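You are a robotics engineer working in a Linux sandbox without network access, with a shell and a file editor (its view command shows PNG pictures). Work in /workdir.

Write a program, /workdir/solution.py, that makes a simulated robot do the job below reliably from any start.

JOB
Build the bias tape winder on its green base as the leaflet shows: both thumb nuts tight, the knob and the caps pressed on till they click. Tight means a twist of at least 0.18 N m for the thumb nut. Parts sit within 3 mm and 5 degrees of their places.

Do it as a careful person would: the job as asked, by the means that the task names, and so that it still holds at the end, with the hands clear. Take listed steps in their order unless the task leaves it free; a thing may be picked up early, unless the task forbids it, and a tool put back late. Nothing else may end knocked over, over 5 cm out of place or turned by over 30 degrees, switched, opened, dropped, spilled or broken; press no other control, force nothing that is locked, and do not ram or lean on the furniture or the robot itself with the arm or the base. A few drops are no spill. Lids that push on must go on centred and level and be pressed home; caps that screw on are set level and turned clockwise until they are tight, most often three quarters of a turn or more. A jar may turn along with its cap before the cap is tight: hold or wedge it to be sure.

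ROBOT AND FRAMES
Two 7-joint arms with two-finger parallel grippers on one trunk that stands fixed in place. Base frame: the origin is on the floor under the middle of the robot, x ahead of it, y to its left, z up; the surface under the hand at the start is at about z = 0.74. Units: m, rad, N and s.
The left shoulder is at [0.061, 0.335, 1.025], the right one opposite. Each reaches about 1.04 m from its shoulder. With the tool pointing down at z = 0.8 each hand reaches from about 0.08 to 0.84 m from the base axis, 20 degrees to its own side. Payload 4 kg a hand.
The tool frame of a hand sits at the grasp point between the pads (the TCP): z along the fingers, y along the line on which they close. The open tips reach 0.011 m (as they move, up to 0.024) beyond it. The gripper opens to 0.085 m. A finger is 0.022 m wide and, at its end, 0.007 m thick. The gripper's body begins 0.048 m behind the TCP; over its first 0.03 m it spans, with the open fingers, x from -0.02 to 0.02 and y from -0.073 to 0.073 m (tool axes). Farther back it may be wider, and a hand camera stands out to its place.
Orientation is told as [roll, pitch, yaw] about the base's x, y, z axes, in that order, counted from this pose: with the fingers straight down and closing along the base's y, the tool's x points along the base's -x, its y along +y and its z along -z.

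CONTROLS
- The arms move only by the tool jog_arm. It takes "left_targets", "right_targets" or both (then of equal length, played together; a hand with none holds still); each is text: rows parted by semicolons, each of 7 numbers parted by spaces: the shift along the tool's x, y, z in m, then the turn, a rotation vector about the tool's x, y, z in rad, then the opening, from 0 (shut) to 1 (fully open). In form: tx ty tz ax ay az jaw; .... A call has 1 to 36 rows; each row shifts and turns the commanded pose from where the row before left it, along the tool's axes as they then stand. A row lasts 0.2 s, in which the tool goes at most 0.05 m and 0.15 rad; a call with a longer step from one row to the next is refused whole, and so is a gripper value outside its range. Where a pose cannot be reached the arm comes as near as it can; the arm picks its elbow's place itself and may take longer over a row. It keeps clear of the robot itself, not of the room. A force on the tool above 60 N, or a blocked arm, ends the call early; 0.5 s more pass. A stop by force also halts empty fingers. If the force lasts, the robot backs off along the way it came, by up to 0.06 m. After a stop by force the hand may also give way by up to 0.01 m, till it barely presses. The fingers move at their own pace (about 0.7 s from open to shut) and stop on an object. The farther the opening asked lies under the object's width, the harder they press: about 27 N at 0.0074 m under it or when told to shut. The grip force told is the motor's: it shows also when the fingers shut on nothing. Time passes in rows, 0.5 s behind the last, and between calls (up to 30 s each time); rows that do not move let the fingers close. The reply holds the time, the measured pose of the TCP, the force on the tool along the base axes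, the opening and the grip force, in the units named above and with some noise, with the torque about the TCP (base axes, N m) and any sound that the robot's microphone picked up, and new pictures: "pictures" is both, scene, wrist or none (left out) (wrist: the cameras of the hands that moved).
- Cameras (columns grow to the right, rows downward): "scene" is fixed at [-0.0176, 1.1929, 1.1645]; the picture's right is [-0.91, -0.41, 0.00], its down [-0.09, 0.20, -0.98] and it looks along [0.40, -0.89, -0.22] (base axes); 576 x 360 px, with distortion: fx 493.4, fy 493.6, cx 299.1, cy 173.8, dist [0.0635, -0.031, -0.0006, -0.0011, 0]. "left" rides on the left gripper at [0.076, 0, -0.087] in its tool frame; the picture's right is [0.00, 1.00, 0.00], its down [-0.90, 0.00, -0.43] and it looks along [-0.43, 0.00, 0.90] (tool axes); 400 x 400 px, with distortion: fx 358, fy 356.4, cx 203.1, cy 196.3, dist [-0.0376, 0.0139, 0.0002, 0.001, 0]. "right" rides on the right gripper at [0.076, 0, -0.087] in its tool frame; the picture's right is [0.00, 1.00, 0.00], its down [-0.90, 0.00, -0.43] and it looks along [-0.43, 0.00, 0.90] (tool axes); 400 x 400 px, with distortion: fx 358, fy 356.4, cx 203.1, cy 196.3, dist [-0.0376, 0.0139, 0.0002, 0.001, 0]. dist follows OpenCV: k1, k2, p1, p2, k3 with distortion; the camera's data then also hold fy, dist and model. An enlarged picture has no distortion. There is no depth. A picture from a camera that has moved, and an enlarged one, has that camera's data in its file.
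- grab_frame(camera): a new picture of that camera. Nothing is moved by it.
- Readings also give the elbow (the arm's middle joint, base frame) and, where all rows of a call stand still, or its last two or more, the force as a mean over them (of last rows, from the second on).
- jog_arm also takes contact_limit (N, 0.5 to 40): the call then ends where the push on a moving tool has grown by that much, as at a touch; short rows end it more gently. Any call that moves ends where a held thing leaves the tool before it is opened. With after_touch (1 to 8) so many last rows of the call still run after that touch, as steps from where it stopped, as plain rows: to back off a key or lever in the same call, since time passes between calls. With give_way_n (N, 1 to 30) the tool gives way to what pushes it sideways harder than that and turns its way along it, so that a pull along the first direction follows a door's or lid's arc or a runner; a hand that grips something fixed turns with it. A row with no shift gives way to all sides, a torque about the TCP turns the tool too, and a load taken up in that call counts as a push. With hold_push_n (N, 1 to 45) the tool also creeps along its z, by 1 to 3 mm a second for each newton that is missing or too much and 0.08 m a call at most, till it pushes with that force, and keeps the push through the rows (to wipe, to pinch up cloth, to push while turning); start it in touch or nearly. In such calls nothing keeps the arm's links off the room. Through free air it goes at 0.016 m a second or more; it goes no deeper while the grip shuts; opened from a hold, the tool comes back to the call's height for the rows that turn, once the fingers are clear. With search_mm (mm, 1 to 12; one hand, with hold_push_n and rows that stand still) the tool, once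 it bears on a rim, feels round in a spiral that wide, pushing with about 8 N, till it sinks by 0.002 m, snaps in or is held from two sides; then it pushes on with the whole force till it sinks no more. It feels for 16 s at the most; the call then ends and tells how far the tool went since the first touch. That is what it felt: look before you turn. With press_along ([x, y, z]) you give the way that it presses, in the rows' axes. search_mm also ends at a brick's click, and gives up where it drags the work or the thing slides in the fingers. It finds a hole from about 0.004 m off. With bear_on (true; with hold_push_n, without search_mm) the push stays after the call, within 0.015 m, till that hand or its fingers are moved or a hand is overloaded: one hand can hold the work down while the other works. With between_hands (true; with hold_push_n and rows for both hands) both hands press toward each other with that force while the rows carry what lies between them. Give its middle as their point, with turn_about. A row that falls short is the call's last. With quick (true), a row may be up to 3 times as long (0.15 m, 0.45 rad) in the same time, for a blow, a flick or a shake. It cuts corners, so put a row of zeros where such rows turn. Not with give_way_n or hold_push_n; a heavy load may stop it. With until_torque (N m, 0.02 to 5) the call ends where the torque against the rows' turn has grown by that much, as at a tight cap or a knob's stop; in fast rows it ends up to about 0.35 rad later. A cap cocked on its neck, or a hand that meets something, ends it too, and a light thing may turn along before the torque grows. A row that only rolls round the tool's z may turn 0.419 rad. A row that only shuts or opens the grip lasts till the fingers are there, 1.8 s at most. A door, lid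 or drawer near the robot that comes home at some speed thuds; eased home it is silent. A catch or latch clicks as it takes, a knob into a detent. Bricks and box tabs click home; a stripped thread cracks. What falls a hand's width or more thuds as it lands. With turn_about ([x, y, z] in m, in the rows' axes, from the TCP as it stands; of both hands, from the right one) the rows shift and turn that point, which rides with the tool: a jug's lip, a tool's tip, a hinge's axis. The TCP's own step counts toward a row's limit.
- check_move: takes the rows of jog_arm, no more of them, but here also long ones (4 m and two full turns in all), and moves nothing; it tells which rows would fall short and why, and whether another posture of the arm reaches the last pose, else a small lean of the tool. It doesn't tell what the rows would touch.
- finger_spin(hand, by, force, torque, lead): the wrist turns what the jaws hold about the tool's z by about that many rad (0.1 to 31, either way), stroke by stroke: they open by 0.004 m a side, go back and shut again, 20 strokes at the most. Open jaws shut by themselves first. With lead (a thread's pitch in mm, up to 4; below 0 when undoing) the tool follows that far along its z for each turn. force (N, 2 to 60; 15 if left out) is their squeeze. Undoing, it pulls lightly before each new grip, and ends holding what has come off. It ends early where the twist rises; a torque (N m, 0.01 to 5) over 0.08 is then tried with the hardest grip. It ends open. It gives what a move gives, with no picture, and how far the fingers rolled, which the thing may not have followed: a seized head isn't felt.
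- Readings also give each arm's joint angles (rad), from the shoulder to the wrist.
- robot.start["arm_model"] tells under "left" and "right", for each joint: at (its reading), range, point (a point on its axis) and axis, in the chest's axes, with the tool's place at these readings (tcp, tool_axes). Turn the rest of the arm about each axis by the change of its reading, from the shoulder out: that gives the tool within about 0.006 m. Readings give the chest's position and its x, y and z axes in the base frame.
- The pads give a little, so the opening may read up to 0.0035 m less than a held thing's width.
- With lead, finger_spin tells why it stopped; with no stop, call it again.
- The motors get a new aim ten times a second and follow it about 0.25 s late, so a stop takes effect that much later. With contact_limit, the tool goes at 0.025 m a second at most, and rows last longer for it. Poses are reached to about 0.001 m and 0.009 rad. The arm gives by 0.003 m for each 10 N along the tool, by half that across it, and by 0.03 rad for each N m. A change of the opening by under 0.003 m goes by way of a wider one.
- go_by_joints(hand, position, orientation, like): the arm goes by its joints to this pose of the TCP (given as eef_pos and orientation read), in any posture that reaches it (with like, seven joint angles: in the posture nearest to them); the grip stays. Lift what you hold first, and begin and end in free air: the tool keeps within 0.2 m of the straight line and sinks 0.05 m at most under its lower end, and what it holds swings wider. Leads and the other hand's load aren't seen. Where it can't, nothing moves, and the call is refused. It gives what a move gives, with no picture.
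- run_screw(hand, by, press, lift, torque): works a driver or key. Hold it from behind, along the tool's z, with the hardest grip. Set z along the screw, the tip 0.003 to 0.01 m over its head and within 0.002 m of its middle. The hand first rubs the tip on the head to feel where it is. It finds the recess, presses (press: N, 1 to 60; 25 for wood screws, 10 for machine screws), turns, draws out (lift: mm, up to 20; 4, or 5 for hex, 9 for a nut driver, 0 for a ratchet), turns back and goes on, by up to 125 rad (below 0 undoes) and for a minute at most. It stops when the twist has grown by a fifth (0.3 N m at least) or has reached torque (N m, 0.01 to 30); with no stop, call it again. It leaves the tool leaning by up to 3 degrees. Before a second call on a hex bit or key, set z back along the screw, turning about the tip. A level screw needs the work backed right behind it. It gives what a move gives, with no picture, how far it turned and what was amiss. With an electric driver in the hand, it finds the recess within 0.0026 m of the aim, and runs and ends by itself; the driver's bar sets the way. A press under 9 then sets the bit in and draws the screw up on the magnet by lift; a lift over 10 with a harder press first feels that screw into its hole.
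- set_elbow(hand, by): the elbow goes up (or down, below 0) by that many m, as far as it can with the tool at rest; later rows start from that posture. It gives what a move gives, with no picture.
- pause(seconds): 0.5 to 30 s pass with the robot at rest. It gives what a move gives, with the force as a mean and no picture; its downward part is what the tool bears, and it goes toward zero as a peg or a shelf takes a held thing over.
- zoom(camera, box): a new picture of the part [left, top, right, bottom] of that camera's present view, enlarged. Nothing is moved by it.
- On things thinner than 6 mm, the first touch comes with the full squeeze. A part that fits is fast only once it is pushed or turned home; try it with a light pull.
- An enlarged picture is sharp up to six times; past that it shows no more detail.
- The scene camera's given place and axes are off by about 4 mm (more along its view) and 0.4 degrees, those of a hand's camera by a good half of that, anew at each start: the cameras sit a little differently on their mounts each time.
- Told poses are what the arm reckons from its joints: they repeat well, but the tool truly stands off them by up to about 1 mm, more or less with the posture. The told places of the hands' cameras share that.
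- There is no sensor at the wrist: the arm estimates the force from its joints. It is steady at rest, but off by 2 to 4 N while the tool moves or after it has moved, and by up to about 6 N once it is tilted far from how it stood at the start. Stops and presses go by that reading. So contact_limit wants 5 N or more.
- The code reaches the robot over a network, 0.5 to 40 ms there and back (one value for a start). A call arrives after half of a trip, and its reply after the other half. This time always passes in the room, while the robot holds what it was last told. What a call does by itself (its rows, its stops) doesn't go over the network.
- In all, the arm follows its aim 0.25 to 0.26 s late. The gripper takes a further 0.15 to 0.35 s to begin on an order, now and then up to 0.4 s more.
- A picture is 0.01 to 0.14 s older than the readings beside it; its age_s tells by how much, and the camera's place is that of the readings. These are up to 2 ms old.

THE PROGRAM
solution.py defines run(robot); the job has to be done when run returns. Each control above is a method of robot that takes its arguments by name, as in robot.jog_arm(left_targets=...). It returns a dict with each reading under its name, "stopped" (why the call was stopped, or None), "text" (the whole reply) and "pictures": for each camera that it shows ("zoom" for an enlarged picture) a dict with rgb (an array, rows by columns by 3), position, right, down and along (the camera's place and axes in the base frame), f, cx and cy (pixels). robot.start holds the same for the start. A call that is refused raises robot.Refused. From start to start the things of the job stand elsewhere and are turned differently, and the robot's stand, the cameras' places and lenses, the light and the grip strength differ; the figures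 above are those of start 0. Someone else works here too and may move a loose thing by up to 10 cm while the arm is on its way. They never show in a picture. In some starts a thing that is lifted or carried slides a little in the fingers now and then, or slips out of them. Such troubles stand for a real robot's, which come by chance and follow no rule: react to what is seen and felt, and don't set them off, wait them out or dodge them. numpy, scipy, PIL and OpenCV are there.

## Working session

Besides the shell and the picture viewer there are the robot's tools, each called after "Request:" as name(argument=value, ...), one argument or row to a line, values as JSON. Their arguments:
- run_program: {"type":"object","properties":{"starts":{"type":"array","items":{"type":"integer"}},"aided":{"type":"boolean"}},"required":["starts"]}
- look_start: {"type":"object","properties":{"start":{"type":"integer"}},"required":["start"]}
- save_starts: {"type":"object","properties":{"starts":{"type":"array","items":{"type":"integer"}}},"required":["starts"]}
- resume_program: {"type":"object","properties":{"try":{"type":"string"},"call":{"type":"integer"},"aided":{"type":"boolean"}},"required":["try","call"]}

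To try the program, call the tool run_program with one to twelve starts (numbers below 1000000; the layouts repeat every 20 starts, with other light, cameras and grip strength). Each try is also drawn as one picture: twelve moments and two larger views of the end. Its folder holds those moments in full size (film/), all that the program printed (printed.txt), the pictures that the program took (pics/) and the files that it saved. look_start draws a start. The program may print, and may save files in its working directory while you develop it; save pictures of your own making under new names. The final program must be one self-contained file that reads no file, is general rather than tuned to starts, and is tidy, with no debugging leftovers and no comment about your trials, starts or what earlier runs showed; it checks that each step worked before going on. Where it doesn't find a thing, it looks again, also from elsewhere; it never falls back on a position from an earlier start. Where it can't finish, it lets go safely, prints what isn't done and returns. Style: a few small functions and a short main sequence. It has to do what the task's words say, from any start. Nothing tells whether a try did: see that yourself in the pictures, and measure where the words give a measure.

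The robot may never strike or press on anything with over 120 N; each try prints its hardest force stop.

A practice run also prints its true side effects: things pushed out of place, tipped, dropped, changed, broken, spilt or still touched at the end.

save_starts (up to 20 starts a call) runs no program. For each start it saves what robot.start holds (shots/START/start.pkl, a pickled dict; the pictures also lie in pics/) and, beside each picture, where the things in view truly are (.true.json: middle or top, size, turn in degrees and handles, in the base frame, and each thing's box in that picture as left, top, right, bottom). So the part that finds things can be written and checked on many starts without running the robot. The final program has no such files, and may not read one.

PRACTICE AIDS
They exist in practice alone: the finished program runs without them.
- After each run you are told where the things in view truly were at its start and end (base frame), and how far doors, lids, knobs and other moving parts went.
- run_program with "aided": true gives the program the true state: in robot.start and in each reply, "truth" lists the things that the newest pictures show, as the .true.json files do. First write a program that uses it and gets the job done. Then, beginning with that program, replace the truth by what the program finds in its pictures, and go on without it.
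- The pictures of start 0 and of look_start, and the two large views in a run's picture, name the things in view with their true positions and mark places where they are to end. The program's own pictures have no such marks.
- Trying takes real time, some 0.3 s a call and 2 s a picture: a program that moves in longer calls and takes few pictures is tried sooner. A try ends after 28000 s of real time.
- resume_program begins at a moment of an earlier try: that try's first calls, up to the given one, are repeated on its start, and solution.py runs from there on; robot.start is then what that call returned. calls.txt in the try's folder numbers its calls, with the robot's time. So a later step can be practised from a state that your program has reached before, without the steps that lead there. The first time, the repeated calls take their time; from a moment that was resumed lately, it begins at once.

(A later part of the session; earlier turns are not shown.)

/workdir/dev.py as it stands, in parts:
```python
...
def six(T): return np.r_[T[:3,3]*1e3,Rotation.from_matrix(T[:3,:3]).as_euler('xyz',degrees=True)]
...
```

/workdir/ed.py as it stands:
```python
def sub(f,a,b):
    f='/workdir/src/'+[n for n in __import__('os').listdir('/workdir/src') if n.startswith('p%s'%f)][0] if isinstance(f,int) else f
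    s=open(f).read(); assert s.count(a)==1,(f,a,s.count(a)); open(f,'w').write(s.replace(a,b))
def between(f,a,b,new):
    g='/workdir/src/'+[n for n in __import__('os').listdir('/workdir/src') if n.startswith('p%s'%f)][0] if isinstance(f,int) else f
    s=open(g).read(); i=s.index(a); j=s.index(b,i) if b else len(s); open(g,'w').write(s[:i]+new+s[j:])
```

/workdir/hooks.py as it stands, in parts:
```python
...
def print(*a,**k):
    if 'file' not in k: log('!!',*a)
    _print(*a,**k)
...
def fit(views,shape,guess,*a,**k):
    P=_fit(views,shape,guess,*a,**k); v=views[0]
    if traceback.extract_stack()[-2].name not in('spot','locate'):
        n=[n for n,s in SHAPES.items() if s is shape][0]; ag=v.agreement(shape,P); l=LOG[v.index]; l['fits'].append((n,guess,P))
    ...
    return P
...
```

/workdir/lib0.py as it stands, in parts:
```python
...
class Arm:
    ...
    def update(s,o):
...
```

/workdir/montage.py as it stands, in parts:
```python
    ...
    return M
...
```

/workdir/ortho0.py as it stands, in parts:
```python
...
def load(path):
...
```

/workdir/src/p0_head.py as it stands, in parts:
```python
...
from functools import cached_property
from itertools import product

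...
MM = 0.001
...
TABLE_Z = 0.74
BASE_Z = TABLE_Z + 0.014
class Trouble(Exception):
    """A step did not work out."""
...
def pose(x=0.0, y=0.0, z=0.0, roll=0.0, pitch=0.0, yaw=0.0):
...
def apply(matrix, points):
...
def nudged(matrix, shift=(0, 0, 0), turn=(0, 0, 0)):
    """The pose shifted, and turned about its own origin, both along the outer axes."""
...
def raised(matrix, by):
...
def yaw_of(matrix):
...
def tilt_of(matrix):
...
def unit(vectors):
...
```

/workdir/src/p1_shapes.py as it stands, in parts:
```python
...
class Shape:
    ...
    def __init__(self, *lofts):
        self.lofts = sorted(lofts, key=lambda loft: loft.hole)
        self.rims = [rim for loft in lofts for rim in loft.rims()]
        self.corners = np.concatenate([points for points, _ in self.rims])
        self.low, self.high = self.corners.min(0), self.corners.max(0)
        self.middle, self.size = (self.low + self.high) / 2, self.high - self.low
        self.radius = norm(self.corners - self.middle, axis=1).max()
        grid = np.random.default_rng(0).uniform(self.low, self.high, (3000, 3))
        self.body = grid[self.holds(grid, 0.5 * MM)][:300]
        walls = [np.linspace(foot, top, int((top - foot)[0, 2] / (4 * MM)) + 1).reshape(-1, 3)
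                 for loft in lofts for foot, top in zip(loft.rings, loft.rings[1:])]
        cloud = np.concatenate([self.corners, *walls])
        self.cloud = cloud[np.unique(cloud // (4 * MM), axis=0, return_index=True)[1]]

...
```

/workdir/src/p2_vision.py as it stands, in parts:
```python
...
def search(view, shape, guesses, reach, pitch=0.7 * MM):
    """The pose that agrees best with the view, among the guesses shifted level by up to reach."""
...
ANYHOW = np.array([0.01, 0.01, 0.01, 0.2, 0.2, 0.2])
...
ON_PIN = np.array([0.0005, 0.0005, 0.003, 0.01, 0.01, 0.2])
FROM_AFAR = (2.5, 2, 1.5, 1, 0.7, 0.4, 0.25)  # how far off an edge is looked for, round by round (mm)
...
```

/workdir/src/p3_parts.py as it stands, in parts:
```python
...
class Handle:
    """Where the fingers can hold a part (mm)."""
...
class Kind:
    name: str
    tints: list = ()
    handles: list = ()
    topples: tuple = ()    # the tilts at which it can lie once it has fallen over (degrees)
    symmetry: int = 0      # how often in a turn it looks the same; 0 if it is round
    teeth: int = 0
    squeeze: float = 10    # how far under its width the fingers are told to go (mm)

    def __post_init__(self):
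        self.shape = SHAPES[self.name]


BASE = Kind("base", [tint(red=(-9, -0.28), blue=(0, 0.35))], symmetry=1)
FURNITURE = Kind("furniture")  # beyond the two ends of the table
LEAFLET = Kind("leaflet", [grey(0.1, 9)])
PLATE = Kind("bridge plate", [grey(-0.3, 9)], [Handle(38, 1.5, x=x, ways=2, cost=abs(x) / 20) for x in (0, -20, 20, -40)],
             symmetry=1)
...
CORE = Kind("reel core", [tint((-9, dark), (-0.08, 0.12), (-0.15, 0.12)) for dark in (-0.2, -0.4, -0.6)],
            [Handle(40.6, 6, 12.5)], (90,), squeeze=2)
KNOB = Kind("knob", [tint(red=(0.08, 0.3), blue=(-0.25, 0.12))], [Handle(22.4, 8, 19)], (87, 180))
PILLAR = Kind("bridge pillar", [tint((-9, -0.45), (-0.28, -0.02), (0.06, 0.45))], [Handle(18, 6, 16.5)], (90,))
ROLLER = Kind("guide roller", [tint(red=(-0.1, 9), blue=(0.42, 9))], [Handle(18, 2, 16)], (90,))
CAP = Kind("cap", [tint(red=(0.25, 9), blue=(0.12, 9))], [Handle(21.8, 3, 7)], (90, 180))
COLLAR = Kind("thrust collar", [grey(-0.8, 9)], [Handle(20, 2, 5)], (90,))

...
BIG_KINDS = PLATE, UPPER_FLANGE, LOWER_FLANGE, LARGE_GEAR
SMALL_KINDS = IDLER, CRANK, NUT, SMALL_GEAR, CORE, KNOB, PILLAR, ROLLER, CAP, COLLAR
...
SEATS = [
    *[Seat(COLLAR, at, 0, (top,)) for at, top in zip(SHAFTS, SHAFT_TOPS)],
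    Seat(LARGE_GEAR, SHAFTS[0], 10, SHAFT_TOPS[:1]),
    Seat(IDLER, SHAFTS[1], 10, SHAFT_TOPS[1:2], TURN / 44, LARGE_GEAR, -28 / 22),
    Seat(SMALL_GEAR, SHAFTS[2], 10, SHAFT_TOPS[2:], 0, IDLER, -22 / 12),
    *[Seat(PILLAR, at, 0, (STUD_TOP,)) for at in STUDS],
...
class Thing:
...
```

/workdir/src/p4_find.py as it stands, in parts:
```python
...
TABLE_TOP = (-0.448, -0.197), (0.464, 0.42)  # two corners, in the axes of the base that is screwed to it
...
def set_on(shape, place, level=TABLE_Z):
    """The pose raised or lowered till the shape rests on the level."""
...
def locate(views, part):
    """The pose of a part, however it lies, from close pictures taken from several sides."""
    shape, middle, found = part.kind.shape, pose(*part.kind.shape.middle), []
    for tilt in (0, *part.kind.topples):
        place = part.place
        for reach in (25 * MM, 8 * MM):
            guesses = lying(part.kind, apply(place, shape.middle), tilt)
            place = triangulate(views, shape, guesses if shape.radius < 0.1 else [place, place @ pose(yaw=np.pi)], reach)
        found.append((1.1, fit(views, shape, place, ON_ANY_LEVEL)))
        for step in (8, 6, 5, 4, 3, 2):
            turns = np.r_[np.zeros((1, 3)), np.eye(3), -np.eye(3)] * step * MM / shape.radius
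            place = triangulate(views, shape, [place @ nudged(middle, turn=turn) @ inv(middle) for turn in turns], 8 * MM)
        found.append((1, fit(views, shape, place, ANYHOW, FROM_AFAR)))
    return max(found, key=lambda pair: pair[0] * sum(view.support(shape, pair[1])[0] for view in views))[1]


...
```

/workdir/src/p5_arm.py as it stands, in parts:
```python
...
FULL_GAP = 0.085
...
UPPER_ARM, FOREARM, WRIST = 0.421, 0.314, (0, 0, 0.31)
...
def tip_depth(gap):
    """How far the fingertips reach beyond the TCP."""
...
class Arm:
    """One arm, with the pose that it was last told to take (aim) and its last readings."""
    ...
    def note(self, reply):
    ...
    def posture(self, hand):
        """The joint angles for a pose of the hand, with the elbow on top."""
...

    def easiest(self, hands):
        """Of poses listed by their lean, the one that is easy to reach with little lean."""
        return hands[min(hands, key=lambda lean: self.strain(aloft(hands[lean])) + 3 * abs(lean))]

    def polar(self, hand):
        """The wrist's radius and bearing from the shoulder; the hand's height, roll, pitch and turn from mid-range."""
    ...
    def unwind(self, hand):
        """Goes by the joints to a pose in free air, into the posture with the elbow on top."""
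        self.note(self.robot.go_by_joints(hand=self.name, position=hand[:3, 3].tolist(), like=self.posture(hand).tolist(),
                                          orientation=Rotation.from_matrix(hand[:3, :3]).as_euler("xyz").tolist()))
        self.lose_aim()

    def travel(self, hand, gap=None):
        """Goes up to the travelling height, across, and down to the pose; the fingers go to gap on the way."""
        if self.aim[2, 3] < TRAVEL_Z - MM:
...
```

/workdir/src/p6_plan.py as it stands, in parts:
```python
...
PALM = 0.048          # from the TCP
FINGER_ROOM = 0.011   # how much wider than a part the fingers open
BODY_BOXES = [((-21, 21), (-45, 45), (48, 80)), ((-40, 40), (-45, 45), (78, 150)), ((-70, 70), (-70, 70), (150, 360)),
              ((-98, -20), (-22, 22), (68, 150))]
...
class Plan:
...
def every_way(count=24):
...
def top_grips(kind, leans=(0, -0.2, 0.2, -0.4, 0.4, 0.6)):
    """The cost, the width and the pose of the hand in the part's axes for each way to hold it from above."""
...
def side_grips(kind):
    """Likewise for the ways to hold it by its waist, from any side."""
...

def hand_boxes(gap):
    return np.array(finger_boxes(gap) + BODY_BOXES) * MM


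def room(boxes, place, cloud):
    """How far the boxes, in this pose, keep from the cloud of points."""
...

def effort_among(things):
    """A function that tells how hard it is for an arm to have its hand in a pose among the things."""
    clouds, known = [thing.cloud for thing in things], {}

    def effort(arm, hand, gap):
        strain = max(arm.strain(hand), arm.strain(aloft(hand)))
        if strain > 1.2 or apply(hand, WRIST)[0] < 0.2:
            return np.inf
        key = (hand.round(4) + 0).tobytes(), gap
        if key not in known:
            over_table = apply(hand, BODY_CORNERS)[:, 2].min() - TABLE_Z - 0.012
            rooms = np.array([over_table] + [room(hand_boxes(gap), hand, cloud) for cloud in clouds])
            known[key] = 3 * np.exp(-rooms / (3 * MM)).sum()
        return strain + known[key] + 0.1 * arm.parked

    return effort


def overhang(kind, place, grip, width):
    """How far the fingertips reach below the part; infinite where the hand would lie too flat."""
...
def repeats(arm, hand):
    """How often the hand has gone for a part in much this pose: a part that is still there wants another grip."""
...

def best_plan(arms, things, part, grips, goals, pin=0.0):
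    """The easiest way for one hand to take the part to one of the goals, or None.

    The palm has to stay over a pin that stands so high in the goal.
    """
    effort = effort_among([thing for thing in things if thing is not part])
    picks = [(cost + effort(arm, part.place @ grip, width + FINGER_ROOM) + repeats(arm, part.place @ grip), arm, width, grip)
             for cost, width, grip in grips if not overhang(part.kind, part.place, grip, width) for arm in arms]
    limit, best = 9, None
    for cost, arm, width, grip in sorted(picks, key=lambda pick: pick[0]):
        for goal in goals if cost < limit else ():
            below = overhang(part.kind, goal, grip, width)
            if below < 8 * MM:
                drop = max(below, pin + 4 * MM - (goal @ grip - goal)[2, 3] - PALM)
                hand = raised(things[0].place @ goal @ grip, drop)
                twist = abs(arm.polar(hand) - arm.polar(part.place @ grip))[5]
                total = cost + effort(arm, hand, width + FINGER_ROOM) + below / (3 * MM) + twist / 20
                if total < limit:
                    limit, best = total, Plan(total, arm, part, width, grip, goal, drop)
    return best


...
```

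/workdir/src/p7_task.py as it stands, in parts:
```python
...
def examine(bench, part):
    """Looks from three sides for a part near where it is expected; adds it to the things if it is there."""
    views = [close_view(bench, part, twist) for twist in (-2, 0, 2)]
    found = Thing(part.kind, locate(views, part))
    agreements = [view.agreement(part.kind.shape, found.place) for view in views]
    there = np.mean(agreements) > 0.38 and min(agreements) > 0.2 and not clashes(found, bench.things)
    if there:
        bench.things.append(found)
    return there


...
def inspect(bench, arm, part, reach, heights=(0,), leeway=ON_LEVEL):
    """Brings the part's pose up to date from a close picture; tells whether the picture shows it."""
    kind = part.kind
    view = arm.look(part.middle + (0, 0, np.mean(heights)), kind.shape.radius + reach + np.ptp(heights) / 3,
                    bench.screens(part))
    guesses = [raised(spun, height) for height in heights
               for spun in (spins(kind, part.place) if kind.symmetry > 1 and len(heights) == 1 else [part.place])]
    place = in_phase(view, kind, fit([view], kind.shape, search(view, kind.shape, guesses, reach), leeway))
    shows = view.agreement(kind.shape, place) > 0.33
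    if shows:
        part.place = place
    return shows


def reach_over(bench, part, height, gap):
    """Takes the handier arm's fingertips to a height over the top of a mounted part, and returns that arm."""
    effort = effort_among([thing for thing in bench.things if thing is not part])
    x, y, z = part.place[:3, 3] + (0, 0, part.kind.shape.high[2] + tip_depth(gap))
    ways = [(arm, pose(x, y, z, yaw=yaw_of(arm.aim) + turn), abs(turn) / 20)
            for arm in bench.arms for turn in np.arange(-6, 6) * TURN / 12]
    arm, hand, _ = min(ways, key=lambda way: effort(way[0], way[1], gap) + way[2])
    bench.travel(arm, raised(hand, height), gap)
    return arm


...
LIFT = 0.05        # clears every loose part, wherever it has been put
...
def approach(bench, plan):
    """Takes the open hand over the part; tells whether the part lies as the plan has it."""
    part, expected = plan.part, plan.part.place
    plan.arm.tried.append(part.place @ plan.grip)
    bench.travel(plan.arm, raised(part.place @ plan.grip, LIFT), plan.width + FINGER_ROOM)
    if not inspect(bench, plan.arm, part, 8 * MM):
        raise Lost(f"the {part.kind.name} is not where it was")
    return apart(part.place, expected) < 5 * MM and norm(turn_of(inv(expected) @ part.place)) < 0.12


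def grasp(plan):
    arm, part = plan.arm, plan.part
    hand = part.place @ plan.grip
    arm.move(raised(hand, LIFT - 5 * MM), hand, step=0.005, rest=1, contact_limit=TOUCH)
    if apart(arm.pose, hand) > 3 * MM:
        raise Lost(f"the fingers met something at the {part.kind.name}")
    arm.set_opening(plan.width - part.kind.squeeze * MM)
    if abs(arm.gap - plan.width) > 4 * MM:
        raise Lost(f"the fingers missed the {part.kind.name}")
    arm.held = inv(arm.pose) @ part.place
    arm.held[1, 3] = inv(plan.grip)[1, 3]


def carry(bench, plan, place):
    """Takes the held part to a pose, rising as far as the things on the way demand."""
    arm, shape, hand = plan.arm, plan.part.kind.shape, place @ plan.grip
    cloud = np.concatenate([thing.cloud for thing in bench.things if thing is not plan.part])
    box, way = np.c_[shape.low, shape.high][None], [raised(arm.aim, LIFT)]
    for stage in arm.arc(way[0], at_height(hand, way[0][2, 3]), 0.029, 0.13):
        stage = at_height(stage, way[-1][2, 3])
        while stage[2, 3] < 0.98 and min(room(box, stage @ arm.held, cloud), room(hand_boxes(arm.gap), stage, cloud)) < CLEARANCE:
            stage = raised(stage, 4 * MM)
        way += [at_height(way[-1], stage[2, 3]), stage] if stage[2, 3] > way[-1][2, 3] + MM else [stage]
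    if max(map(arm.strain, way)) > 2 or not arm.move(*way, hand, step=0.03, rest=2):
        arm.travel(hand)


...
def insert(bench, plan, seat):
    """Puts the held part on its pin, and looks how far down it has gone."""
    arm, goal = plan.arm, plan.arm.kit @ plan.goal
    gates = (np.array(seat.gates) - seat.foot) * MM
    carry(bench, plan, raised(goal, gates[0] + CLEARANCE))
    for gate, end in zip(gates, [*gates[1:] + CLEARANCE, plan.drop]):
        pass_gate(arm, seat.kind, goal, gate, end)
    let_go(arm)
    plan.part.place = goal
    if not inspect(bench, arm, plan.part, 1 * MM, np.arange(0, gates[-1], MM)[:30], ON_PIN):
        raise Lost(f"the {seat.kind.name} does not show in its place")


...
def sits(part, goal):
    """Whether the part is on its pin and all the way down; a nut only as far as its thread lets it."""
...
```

```bash
cd /workdir && cat > t24.py <<'E'
import glob,re,sys,collections,numpy as np
D=collections.defaultdict(list)
for f in sum([glob.glob('runs/%s_start*/trace.txt'%r) for r in sys.argv[1:]],[]):
    stage=None
    for l in open(f):
        m=re.search(r'===== \d+ (.*) real',l)
        if m: k=m[1]
        if ' state' in l: stage='driver'
        if ' plan ' in l or 'DETOUR' in l: stage='pick'
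        m=re.search(r'fit \d+ (\w+) . agr (\S+)',l)
        if m:
            if m[1]=='check_hold': D[k,'hold'].append(float(m[2])); stage='seat'
            else: D[k,stage].append(float(m[2]))
for k in dict.fromkeys(k for k,_ in D):
    print('%-18s'%k,' '.join('%s %s~%.2f'%(s,' '.join('%.2f'%x for x in sorted(D[k,s])[:3]).replace('0.','.'),np.median(D[k,s])) for s in('pick','hold','seat','driver') if (k,s) in D))
E
python t24.py 015 018; F='s/; the commanded pose.*//; s/ T \[[^]]*\]//'; awk '/===== 2/,/===== 3/' runs/018_start16/trace.txt | head -12 | sed "$F" | cut -c1-180; cat dev.py; cat t20.py
```

```text
thrust collar      pick .05 .59 .67~0.76 hold .51 .51 .52~0.60 seat .59 .61 .62~0.69
large gear         pick .48 .48 .48~0.57 hold .51 .51 .51~0.60 seat .49 .55 .57~0.62
idler gear         pick .03 .54 .57~0.70 hold .32 .46 .50~0.58 seat .25 .48 .50~0.60 driver .56 .59 .60~0.68
small gear         pick .62 .64 .64~0.71 hold .53 .55 .56~0.62 seat .59 .59 .60~0.67 driver .48 .54 .56~0.63
bridge pillar      pick .03 .07 .71~0.81 hold .59 .61 .63~0.71 seat .57 .60 .60~0.69
bridge plate       pick .38 .69 .74~0.81 hold .23 .54 .55~0.69 seat .63 .63 .67~0.74
thumb nut          pick .56 .58 .59~0.64 hold .60 .60 .62~0.67 seat .60 .61 .61~0.68
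guide roller       pick .70 .71 .72~0.77 hold .43 .52 .52~0.57 seat .55 .57 .58~0.64
crank arm          pick .64 .64 .67~0.73 hold .56 .60 .62~0.72 seat .45 .49 .58~0.67 driver .58 .59 .59~0.67
lower reel flange  pick .52 .52 .56~0.72 hold .56 .62 .64~0.69 seat .57 .58 .58~0.72 driver .64 .65 .67~0.72
knob               pick .45 .48 .48~0.59 hold .56 .57 .58~0.62 seat .44 .50 .52~0.58 driver .51 .51 .52~0.61
reel core          pick .02 .47 .49~0.59 hold .09 .49 .54~0.59 seat .55 .57 .59~0.67
upper reel flange  pick .65 .68 .68~0.76 hold .50 .52 .52~0.59 seat .57 .58 .60~0.68
cap                pick .03 .03 .59~0.66 hold .52 .55 .55~0.66 seat .51 .52 .55~0.71
  75  173.3 ===== 2 thrust collar real 442
  75  173.3   state
  75  173.3   plan left 1.19 leans [0.2 0.2] drop 28 at [748.4 376.  740.    0.    0.   -0.9] to [60.1  0.   0.   0.   0.  60. ]
  79  181.9   fit 19 inspect l agr 0.76 d [-0.4 -0.1 -0.1 -0.  -0.   0.1] err [0.1 0.5 0. ] tilt 0
  83  192.2   fit 20 check_hold l agr 0.64 d [-0.  -0.   0.3 -0.  -0.9  0.1] err [0.1 0.7 0.4] tilt 0
  86  203.4   sunk short 0.02 F [-4.6, 0.4, 3.6] gap 19.60 30.30
  89  206.3   fit 21 inspect l agr 0.66 d [-0.1 -0.2  1.2 -0.   0.   0.2] err [-2.4  0.8  4.8] tilt 0
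  89  206.3   state
  89  206.3   plan right 2.59 leans [0.4 0.4] drop 27 at [568.   53.8 759.2  -0.   -0.  -29.9] to [60.1  0.   0.   0.   0.  60. ]
  95  220.3   fit 22 inspect r agr 0.59 d [ 0.7  0.1 -0.3  0.1  0.   0.1] err [-2.1  0.4  6.5] tilt 0
  97  224.9 !! the fingers missed the thrust collar; looking for it
 113  252.7   locate 23 thrust collar from [569.  51. 764.] at [567.  55. 760.] tilt 0 agr [0.73 0.65 0.6 ] err [ 0.3 -0.4  1.3] tilt 0
import glob,pickle,json,time,sys
for _f in sorted(glob.glob('/workdir/src/p*.py')): exec(compile(open(_f).read(),_f,'exec'))
from montage import montage
from ortho0 import load
np.set_printoptions(precision=2,suppress=True,linewidth=170)
def overlay(v,items,k=2,col=(0,255,0),gamma=0.8,flip=True):
    im=cv2.resize((255*(v.rgb[...,::-1]/255)**gamma).astype('u1'),None,fx=k,fy=k,interpolation=cv2.INTER_CUBIC)
    for sh,T in items:
        for u in (v.pixels(v.edges(sh,T)[0])+0.5)*k-0.5:
            if k>=2: cv2.circle(im,tuple(int(round(a*8)) for a in u),7,col,-1,cv2.LINE_AA,3)
            else: im[int(round(u[1])),int(round(u[0]))]=col
    return im[::-1,::-1].copy() if flip else im
def six(T): return np.r_[T[:3,3]*1e3,Rotation.from_matrix(T[:3,:3]).as_euler('xyz',degrees=True)]
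def mkview(l,mount=None,fing=True):
    t=l['told']; pic=dict(right=t[:3,0],down=t[:3,1],along=t[:3,2],position=t[:3,3],f=l['f'],cx=l['c'][0],cy=l['c'][1],rgb=l['rgb'])
    return View(pic,t,l['mount'] if mount is None else mount,[(Shape(*[block(*b) for b in finger_boxes(l["gap"])]),l['pose'])] if fing else [])
def getlog(n): return pickle.load(open(glob.glob('/workdir/runs/%03d_*/log.pkl'%n)[0],'rb'))
def alllines(sh,eye):
    lines = sh.rims + [line for loft in sh.lofts for line in loft.flanks(eye)]
    return list(map(np.concatenate, zip(*lines)))
def shapefit(build,par,groups,spans=(1,0.7,0.5,0.4,0.3,0.25,0.2,0.2),sig=0.7):
    """groups: [views, guess, leeway]"""
    names=list(par); x0=np.array([par[k] for k in names],float)+0.0013; x=x0.copy(); T=[g[1] for g in groups]; n=len(x); G=len(groups)
    for span in np.array(spans)*MM:
        sh=build(**dict(zip(names,x))); shs=[build(**dict(zip(names,x+1e-4*e))) for e in np.eye(n)]; F=[]
        for gi,(views,_,_) in enumerate(groups):
            for v in views:
                eye=apply(inv(T[gi]),v.camera[:3,3]); p,a=alllines(sh,eye); P=apply(T[gi],p); A=a@T[gi][:3,:3].T
                m=~sh.hides(p,eye)&~sh.holds(p)&v.sees(P)
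                if not m.any(): continue
                ac=unit(np.cross(A,P-v.camera[:3,3]))[m]; rows=np.zeros((m.sum(),n+6*G))
                for k,s2 in enumerate(shs):
                    p2=alllines(s2,eye)[0]
                    if len(p2)==len(p): rows[:,k]=np.clip((((p2-p)@T[gi][:3,:3].T)[m]*ac).sum(1)/1e-7,-3,3)
                rows[:,n+6*gi:n+6*gi+6]=np.c_[ac,np.cross(P[m]-T[gi][:3,3],ac)]
                F.append((rows,*v.edge_offsets(P[m],A[m],ac,span)))
        drift=np.concatenate([(x-x0)*MM]+[np.r_[t[:3,3]-g[1][:3,3],turn_of(t@inv(g[1]))] for t,g in zip(T,groups)])
        st=robust_step(*map(np.concatenate,zip(*F)),span,drift,np.concatenate([np.full(n,sig*MM)]+[g[2] for g in groups]))
        x=x+st[:n]/MM; T=[nudged(t,st[n+6*i:n+6*i+3],st[n+6*i+3:n+6*i+6]) for i,t in enumerate(T)]
    print({k:round(float(v),2) for k,v in zip(names,x)})
    return build(**dict(zip(names,x))),T
def truth(s):
    out=[]
    for c in ('scene','left','right'):
        for t in json.load(open(f'/workdir/shots/{s%20}/pics/000_{c}.true.json'))['things']:
            if not any(o['name']==t['name'] and o['centre']==t['centre'] for o in out): out.append(t)
    return out
S9=[0,2,4,7,8,9,10,11,12,16,18,19]
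def log9(s): return pickle.load(open(f'/workdir/runs/009_start{s}/log.pkl','rb'))
from dev import *
KINDS={k.name:k for k in (BASE,LEAFLET)+BIG_KINDS+SMALL_KINDS}
class R: pass
C=pickle.load(open('v/drops.pkl','rb'))
for i,c in enumerate(C):
    if len(c['close'])<2 or i%2!=int(sys.argv[1]): continue
    r=R(); r.start=pickle.load(open(f"shots/{c['s']}/start.pkl",'rb')); arms=[Arm(r,'left'),Arm(r,'right')]
    k=KINDS[c['name']]; V=[mkview(l) for l in c['close']]; t=c['t']
    th=[Thing(KINDS[n],P) for n,P in c['over']['things']]; th.append(Thing(FURNITURE,th[0].place))
    part=Thing(k,pose(*t['centre'],yaw=np.radians(t['yaw']))@pose(*-k.shape.middle)); part.place=locate(V,part); cl=clashes(part,th); th.append(part)
    seat=[s for s in SEATS if s.kind is k][0]; t0=time.time()
    p=plan_to_seat(arms,th,part,seat,pose(*np.r_[seat.at or (-24,0),seat.foot]*MM)); w='direct'
    if not p:
        try: p=plan_detour(arms,th,part); w='detour'
        except Trouble: w='NONE'
    print(i,k.name,'t',t['tilt'],'clash'*int(cl),w,'%.0fs'%(time.time()-t0),*((p.arm.name,round(p.cost,1),np.array([tilt_of(part.place@p.grip),tilt_of(p.goal@p.grip),tilt_of(p.goal)]),round(p.drop*1e3)) if p else ()),flush=True)
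```

```bash
cd /workdir && python - <<'E'
from ed import *
# reversible kinds
sub(3,'''    teeth: int = 0
''','''    reversible: bool = False  # whether it is the same upside down
    teeth: int = 0
''')
sub(3,'''             symmetry=1)
UPPER''','''             symmetry=1, reversible=True)
UPPER''')
sub(3,"(90,), squeeze=2)","(90,), reversible=True, squeeze=2)")
sub(3,"[Handle(18, 6, 16.5)], (90,))","[Handle(18, 6, 16.5)], (90,), reversible=True)")
sub(3,"[Handle(18, 2, 16)], (90,))","[Handle(18, 2, 16)], (90,), reversible=True)")
sub(3,"[Handle(20, 2, 5)], (90,))","[Handle(20, 2, 5)], (90,), reversible=True)")
sub(4,'''        found.append((1, fit(views, shape, place, ANYHOW, FROM_AFAR)))
''','''        if part.kind.reversible and place[2, 2] < 0:
            place = place @ middle @ pose(roll=np.pi) @ inv(middle)
        found.append((1, fit(views, shape, place, ANYHOW, FROM_AFAR)))
''')
sub(1,'''        self.middle, self.size =''','''        self.box = np.c_[self.low, self.high][None]
        self.middle, self.size =''')
# arms
sub(5,'''    def easiest(self''','''    def cramped(self, hand):
        """Whether the wrist would come too near the trunk or the other arm in its parking pose."""
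        x, y, _ = apply(hand, WRIST)
        return x < 0.2 or 0.52 * x + 0.85 * self.side * y < -0.05

    def easiest(self''')
sub(5,'''        self.note(self.robot.go_by_joints(hand=self.name, position=hand[:3, 3].tolist(), like=self.posture(hand).tolist(),
                                          orientation=Rotation.from_matrix(hand[:3, :3]).as_euler("xyz").tolist()))
''','''        try:
            self.note(self.robot.go_by_joints(hand=self.name, position=hand[:3, 3].tolist(), like=self.posture(hand).tolist(),
                                              orientation=Rotation.from_matrix(hand[:3, :3]).as_euler("xyz").tolist()))
        except self.robot.Refused as refusal:
            raise Trouble(f"the {self.name} hand cannot get there: {refusal}") from None
''')
sub(6,"apply(hand, WRIST)[0] < 0.2","arm.cramped(hand)")
sub(6,'''def hand_boxes(gap)''','''def pinches(part):
    """Likewise for the ways to pinch it from straight above, however it lies, across its centre of mass."""
    shape = part.kind.shape
    centre = pose(*apply(part.place, shape.body.mean(0)), yaw=yaw_of(part.place))
    for way in every_way():
        points = apply(inv(centre @ way) @ part.place, np.r_[shape.corners, shape.cloud])
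        tip = max(points[:, 2].min() + 2 * MM, points[:, 2].max() - 40 * MM)
        points = points[(np.abs(points[:, 0]) < 11 * MM) & (points[:, 2] > tip)]
        if len(points):
            left, right = (points[y > y.max() - 0.7 * MM].mean(0) for y in (points[:, 1], -points[:, 1]))
            width, slant = (left - right)[1], np.arccos(unit(left - right)[1])
            if width < FULL_GAP - FINGER_ROOM and slant < 0.6:
                yield 3 + 4 * slant, width, inv(part.place) @ centre @ way @ pose(0, (left + right)[1] / 2, tip + tip_depth(width))


def hand_boxes(gap)''')
between(6,'def best_plan(arms',None,'''def ways_to_pick(arms, effort, part, grips):
    """The cost, the arm, the width and the grip of each way to pick the part up, the easiest first."""
    ways = [(cost + effort(arm, part.place @ grip, width + FINGER_ROOM) + repeats(arm, part.place @ grip), arm, width, grip)
            for cost, width, grip in grips if not overhang(part.kind, part.place, grip, width) for arm in arms]
    return sorted((way for way in ways if way[0] < HOPELESS), key=lambda way: way[0])


def best_plan(kit, effort, part, picks, goals, pin=0.0):
    """The easiest way for one hand to take the part to one of the goals, or None.

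    The palm has to stay over a pin that stands so high in the goal.
    """
    limit, best = HOPELESS, None
    for cost, arm, width, grip in picks:
        for goal in goals if cost < limit else ():
            below = overhang(part.kind, goal, grip, width)
            if below < 8 * MM:
                drop = max(below, pin + 4 * MM - (goal @ grip - goal)[2, 3] - PALM)
                hand = raised(kit @ goal @ grip, drop)
                twist = abs(arm.polar(hand) - arm.polar(part.place @ grip))[5]
                total = cost + effort(arm, hand, width + FINGER_ROOM) + below / (3 * MM) + twist / 20
                if total < limit:
                    limit, best = total, Plan(total, arm, part, width, grip, goal, drop)
    return best


def plan_to_seat(arms, things, part, seat, goal):
    effort = effort_among(things, part)
    picks = ways_to_pick(arms, effort, part, top_grips(part.kind))
    goals = [goal @ way for way in every_way(part.kind.symmetry or 24)]
    return best_plan(things[0].place, effort, part, picks, goals, 0 if seat.kind is PLATE else (seat.gates[0] - seat.foot) * MM)


def free_spots(things, part, turns):
    """For each free spot on the table, the roomy and near ones first, the goals in which the part fits there."""
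    shape, back = part.kind.shape, inv(things[0].place)
    cloud = apply(back, np.concatenate([thing.cloud for thing in things if thing is not part]))
    spots = [(x, y) for x in np.arange(-0.35, 0.36, 0.05) for y in (-0.115, -0.06, 0, 0.06, 0.115, 0.16, 0.2)
             if abs(x) > 0.17 or abs(y) > 0.1]
    rooms = {spot: min(norm(cloud[:, :2] - spot, axis=1).min(), 0.065) for spot in spots}
    for spot in sorted(spots, key=lambda spot: norm(apply(back, part.middle)[:2] - spot) - 5 * rooms[spot]):
        goals = [set_on(shape, pose(*spot) @ turn @ pose(*-shape.middle), TABLE_Z - BASE_Z) for turn in turns]
        goals = [goal for goal in goals
                 if room(shape.box, goal, cloud) > 0.012 and apply(goal, shape.cloud)[:, 1].min() > TABLE_TOP[0][1]]
        if goals:
            yield goals


def plan_detour(arms, things, part):
    """A way to stand the part on a free spot; else to lay it there so that it can be stood up next; else just to move it."""
    kind, effort = part.kind, effort_among(things, part)
    picks = ways_to_pick(arms, effort, part, [*top_grips(kind, (0, -0.3, 0.3, 0.6, 0.8)), *side_grips(kind), *pinches(part)])
    roomy = [(cost, arm, width, grip) for cost, arm, width, grip in picks if effort(arm, part.place @ grip, width + FINGER_ROOM) < 2]
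    stood = [pose(roll=roll) @ way for roll in (0, np.pi)[:1 + kind.reversible] for way in every_way()]
    laid = [pose(roll=np.radians(tilt), yaw=yaw) @ way for tilt in kind.topples[:1]
            for yaw in np.linspace(-np.pi, 0, 5) for way in every_way(kind.symmetry or 24)]
    moved = [way @ nudged(part.place, -part.place[:3, 3]) for way in every_way()]
    for some_picks, turns in product((roomy, picks), (stood, laid, moved)):
        spots = list(islice(free_spots(things, part, turns), 14))
        for some_spots in spots[:2], spots[2::3]:
            plan = best_plan(things[0].place, effort, part, some_picks, sum(some_spots, []))
            if plan:
                return plan
    raise Trouble(f"no hand can get at the {kind.name}")
''')
sub(0,"from itertools import product","from itertools import islice, product")
sub(6,'''def effort_among(things):
    """A function that tells how hard it is for an arm to have its hand in a pose among the things."""
    clouds, known = [thing.cloud for thing in things], {}''','''def effort_among(things, part):
    """A function that tells how hard it is for an arm to have its hand in a pose among the things round the part."""
    clouds, known = [thing.cloud for thing in things if thing is not part], {}''')
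sub(6,'''BODY_BOXES =''','''HOPELESS = 9          # the cost from which a plan is not worth trying
BODY_BOXES =''')
sub(7,"effort_among([thing for thing in bench.things if thing is not part])","effort_among(bench.things, part)")
sub(7,'''    box, way = np.c_[shape.low, shape.high][None], [raised(arm.aim, LIFT)]''','''    way = [raised(arm.aim, LIFT)]''')
sub(7,"min(room(box, stage","min(room(shape.box, stage")
sub(7,'''    bench.travel(plan.arm, raised(part.place @ plan.grip, LIFT), plan.width + FINGER_ROOM)
''','''    try:
        bench.travel(plan.arm, raised(part.place @ plan.grip, LIFT), plan.width + FINGER_ROOM)
    except Trouble as trouble:
        print(f"{trouble}; trying another way")
        return False
''')
sub(7,"if abs(arm.gap - plan.width) > 4 * MM:","if abs(arm.gap - plan.width) > 4 * MM or arm.grip_force < 1:")
sub(7,"place) > 0.33","place) > 0.4")
sub(7,"np.mean(agreements) > 0.38","np.mean(agreements) > 0.42")
sub(7,'''np.arange(0, gates[-1], MM)[:30], ON_PIN):''','''np.arange(0, gates[-1], MM)[:30], ON_PIN) or not sits(plan.part, goal):''')
E
cat > t25.py <<'E'
# replan from the last saved state of runs
from dev import *
KINDS={k.name:k for k in (BASE,LEAFLET,FURNITURE)+BIG_KINDS+SMALL_KINDS}
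def state(run,call=None):
    S=pickle.load(open(f'runs/{run}/states.pkl','rb')); st=pickle.loads(S[call or max(S)]); arms=[]
    for d in st['arms']:
        a=Arm.__new__(Arm); a.tried=[]; vars(a).update(d); arms.append(a)
    return arms,[Thing(KINDS[n],P,None if s is None else SEATS[s]) for n,P,s in st['things']],SEATS[st['i']]
if __name__=='__main__':
  for run in sys.argv[1:]:
    run,*c=run.split(':'); arms,th,seat=state(run,*map(int,c))
    for part in [t for t in th if t.kind is seat.kind and not t.seat]:
        if part.kind.reversible and part.place[2,2]<0: m=pose(*part.kind.shape.middle); part.place=part.place@m@pose(roll=np.pi)@inv(m)
        t0=time.time(); p=plan_to_seat(arms,th,part,seat,pose(*np.r_[seat.at or (-24,0),seat.foot]*MM)); w='direct'
        if not p:
            try: p=plan_detour(arms,th,part); w='detour'
            except Trouble: w='NONE'
        print(run,part.kind.name,six(inv(th[0].place)@part.place),w,'%.0fs'%(time.time()-t0),*((p.arm.name,round(p.cost,1),np.array([tilt_of(part.place@p.grip),tilt_of(p.goal@p.grip)]),round(p.width*1e3),round(p.drop*1e3),six(p.goal)) if p else ()),flush=True)
E
python -W ignore t25.py 018_start3 018_start15 018_start25; (python -W ignore t20.py 0 > v/t20a.txt & python -W ignore t20.py 1 > v/t20b.txt; wait); sort -n v/t20a.txt v/t20b.txt | grep -v direct | paste - -
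```

```text
018_start3 thrust collar [  32.33   35.13    0.94   -8.16   -4.92 -155.01] direct 1s left 1.8 [0.23 0.2 ] 20 28 [  60.1    0.     0.     0.     0.  -150. ]
018_start15 thumb nut [-110.88 -151.33    3.97  180.      0.     91.11] detour 10s right 4.9 [0.64 0.93] 28 3 [-344.33 -109.36   -0.31   90.    -15.    -45.  ]
018_start25 bridge plate [ 2.65 73.9  -4.72 26.85  0.06  0.31] NONE 2s
1 thrust collar t 90  detour 4s left 3.7 [0.1  0.13 1.57] 0	6 bridge pillar t 90  detour 2s left 5.3 [0.   0.   1.57] 0
7 bridge pillar t 90  detour 7s left 4.5 [0.63 0.94 3.14] 0	9 thumb nut t 180  detour 7s right 4.7 [0.64 0.93 1.57] 3
10 guide roller t 90  detour 2s right 2.7 [0.53 1.04 3.14] 0	11 crank arm t 90  detour 5s left 3.5 [0.38 1.2  0.  ] 0
24 bridge pillar t 90  detour 3s right 3.4 [0.   0.   1.57] 0	27 thumb nut t 90  detour 3s right 5.7 [0.   0.   1.57] 0
28 thumb nut t 90 clash NONE 4s	29 guide roller t 90  detour 2s right 3.1 [0.53 1.04 3.14] 0
42 bridge pillar t 90  detour 3s left 3.1 [0.   0.   1.57] 0	49 knob t 87  detour 4s right 6.8 [0.32 1.2  0.  ] 0
54 thrust collar t 90  detour 4s left 4.8 [0.33 0.33 1.57] 0	60 bridge pillar t 90  detour 3s left 4.0 [0.53 1.04 3.14] 0
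64 thumb nut t 180  detour 7s left 4.9 [0.64 0.93 1.57] 3	65 guide roller t 90  detour 5s right 4.9 [0.63 0.94 3.14] 0
66 crank arm t 90  detour 4s left 4.1 [0.5 1.1 0. ] 0	78 small gear t 110  detour 3s right 2.1 [0.25 0.25 1.92] 0
82 thumb nut t 170  detour 7s left 6.8 [0.71 1.03 1.57] 1	84 guide roller t 90  detour 9s left 6.6 [0.   0.   1.57] 0
88 reel core t 90  detour 10s left 2.0 [0.23 0.23 1.57] 0	97 bridge pillar t 90  detour 9s left 3.6 [0.63 0.94 3.14] 0
98 bridge pillar t 90  detour 3s right 4.2 [0.   0.   1.57] 0	114 bridge pillar t 90  detour 4s right 4.0 [0.47 1.1  0.  ] 0
118 guide roller t 90  detour 5s right 3.9 [0.   0.   1.57] 0	130 small gear t 99  detour 3s right 3.2 [0.62 1.1  0.  ] 0
132 bridge pillar t 90  detour 2s left 4.7 [1.07 0.5  0.  ] 0	
```

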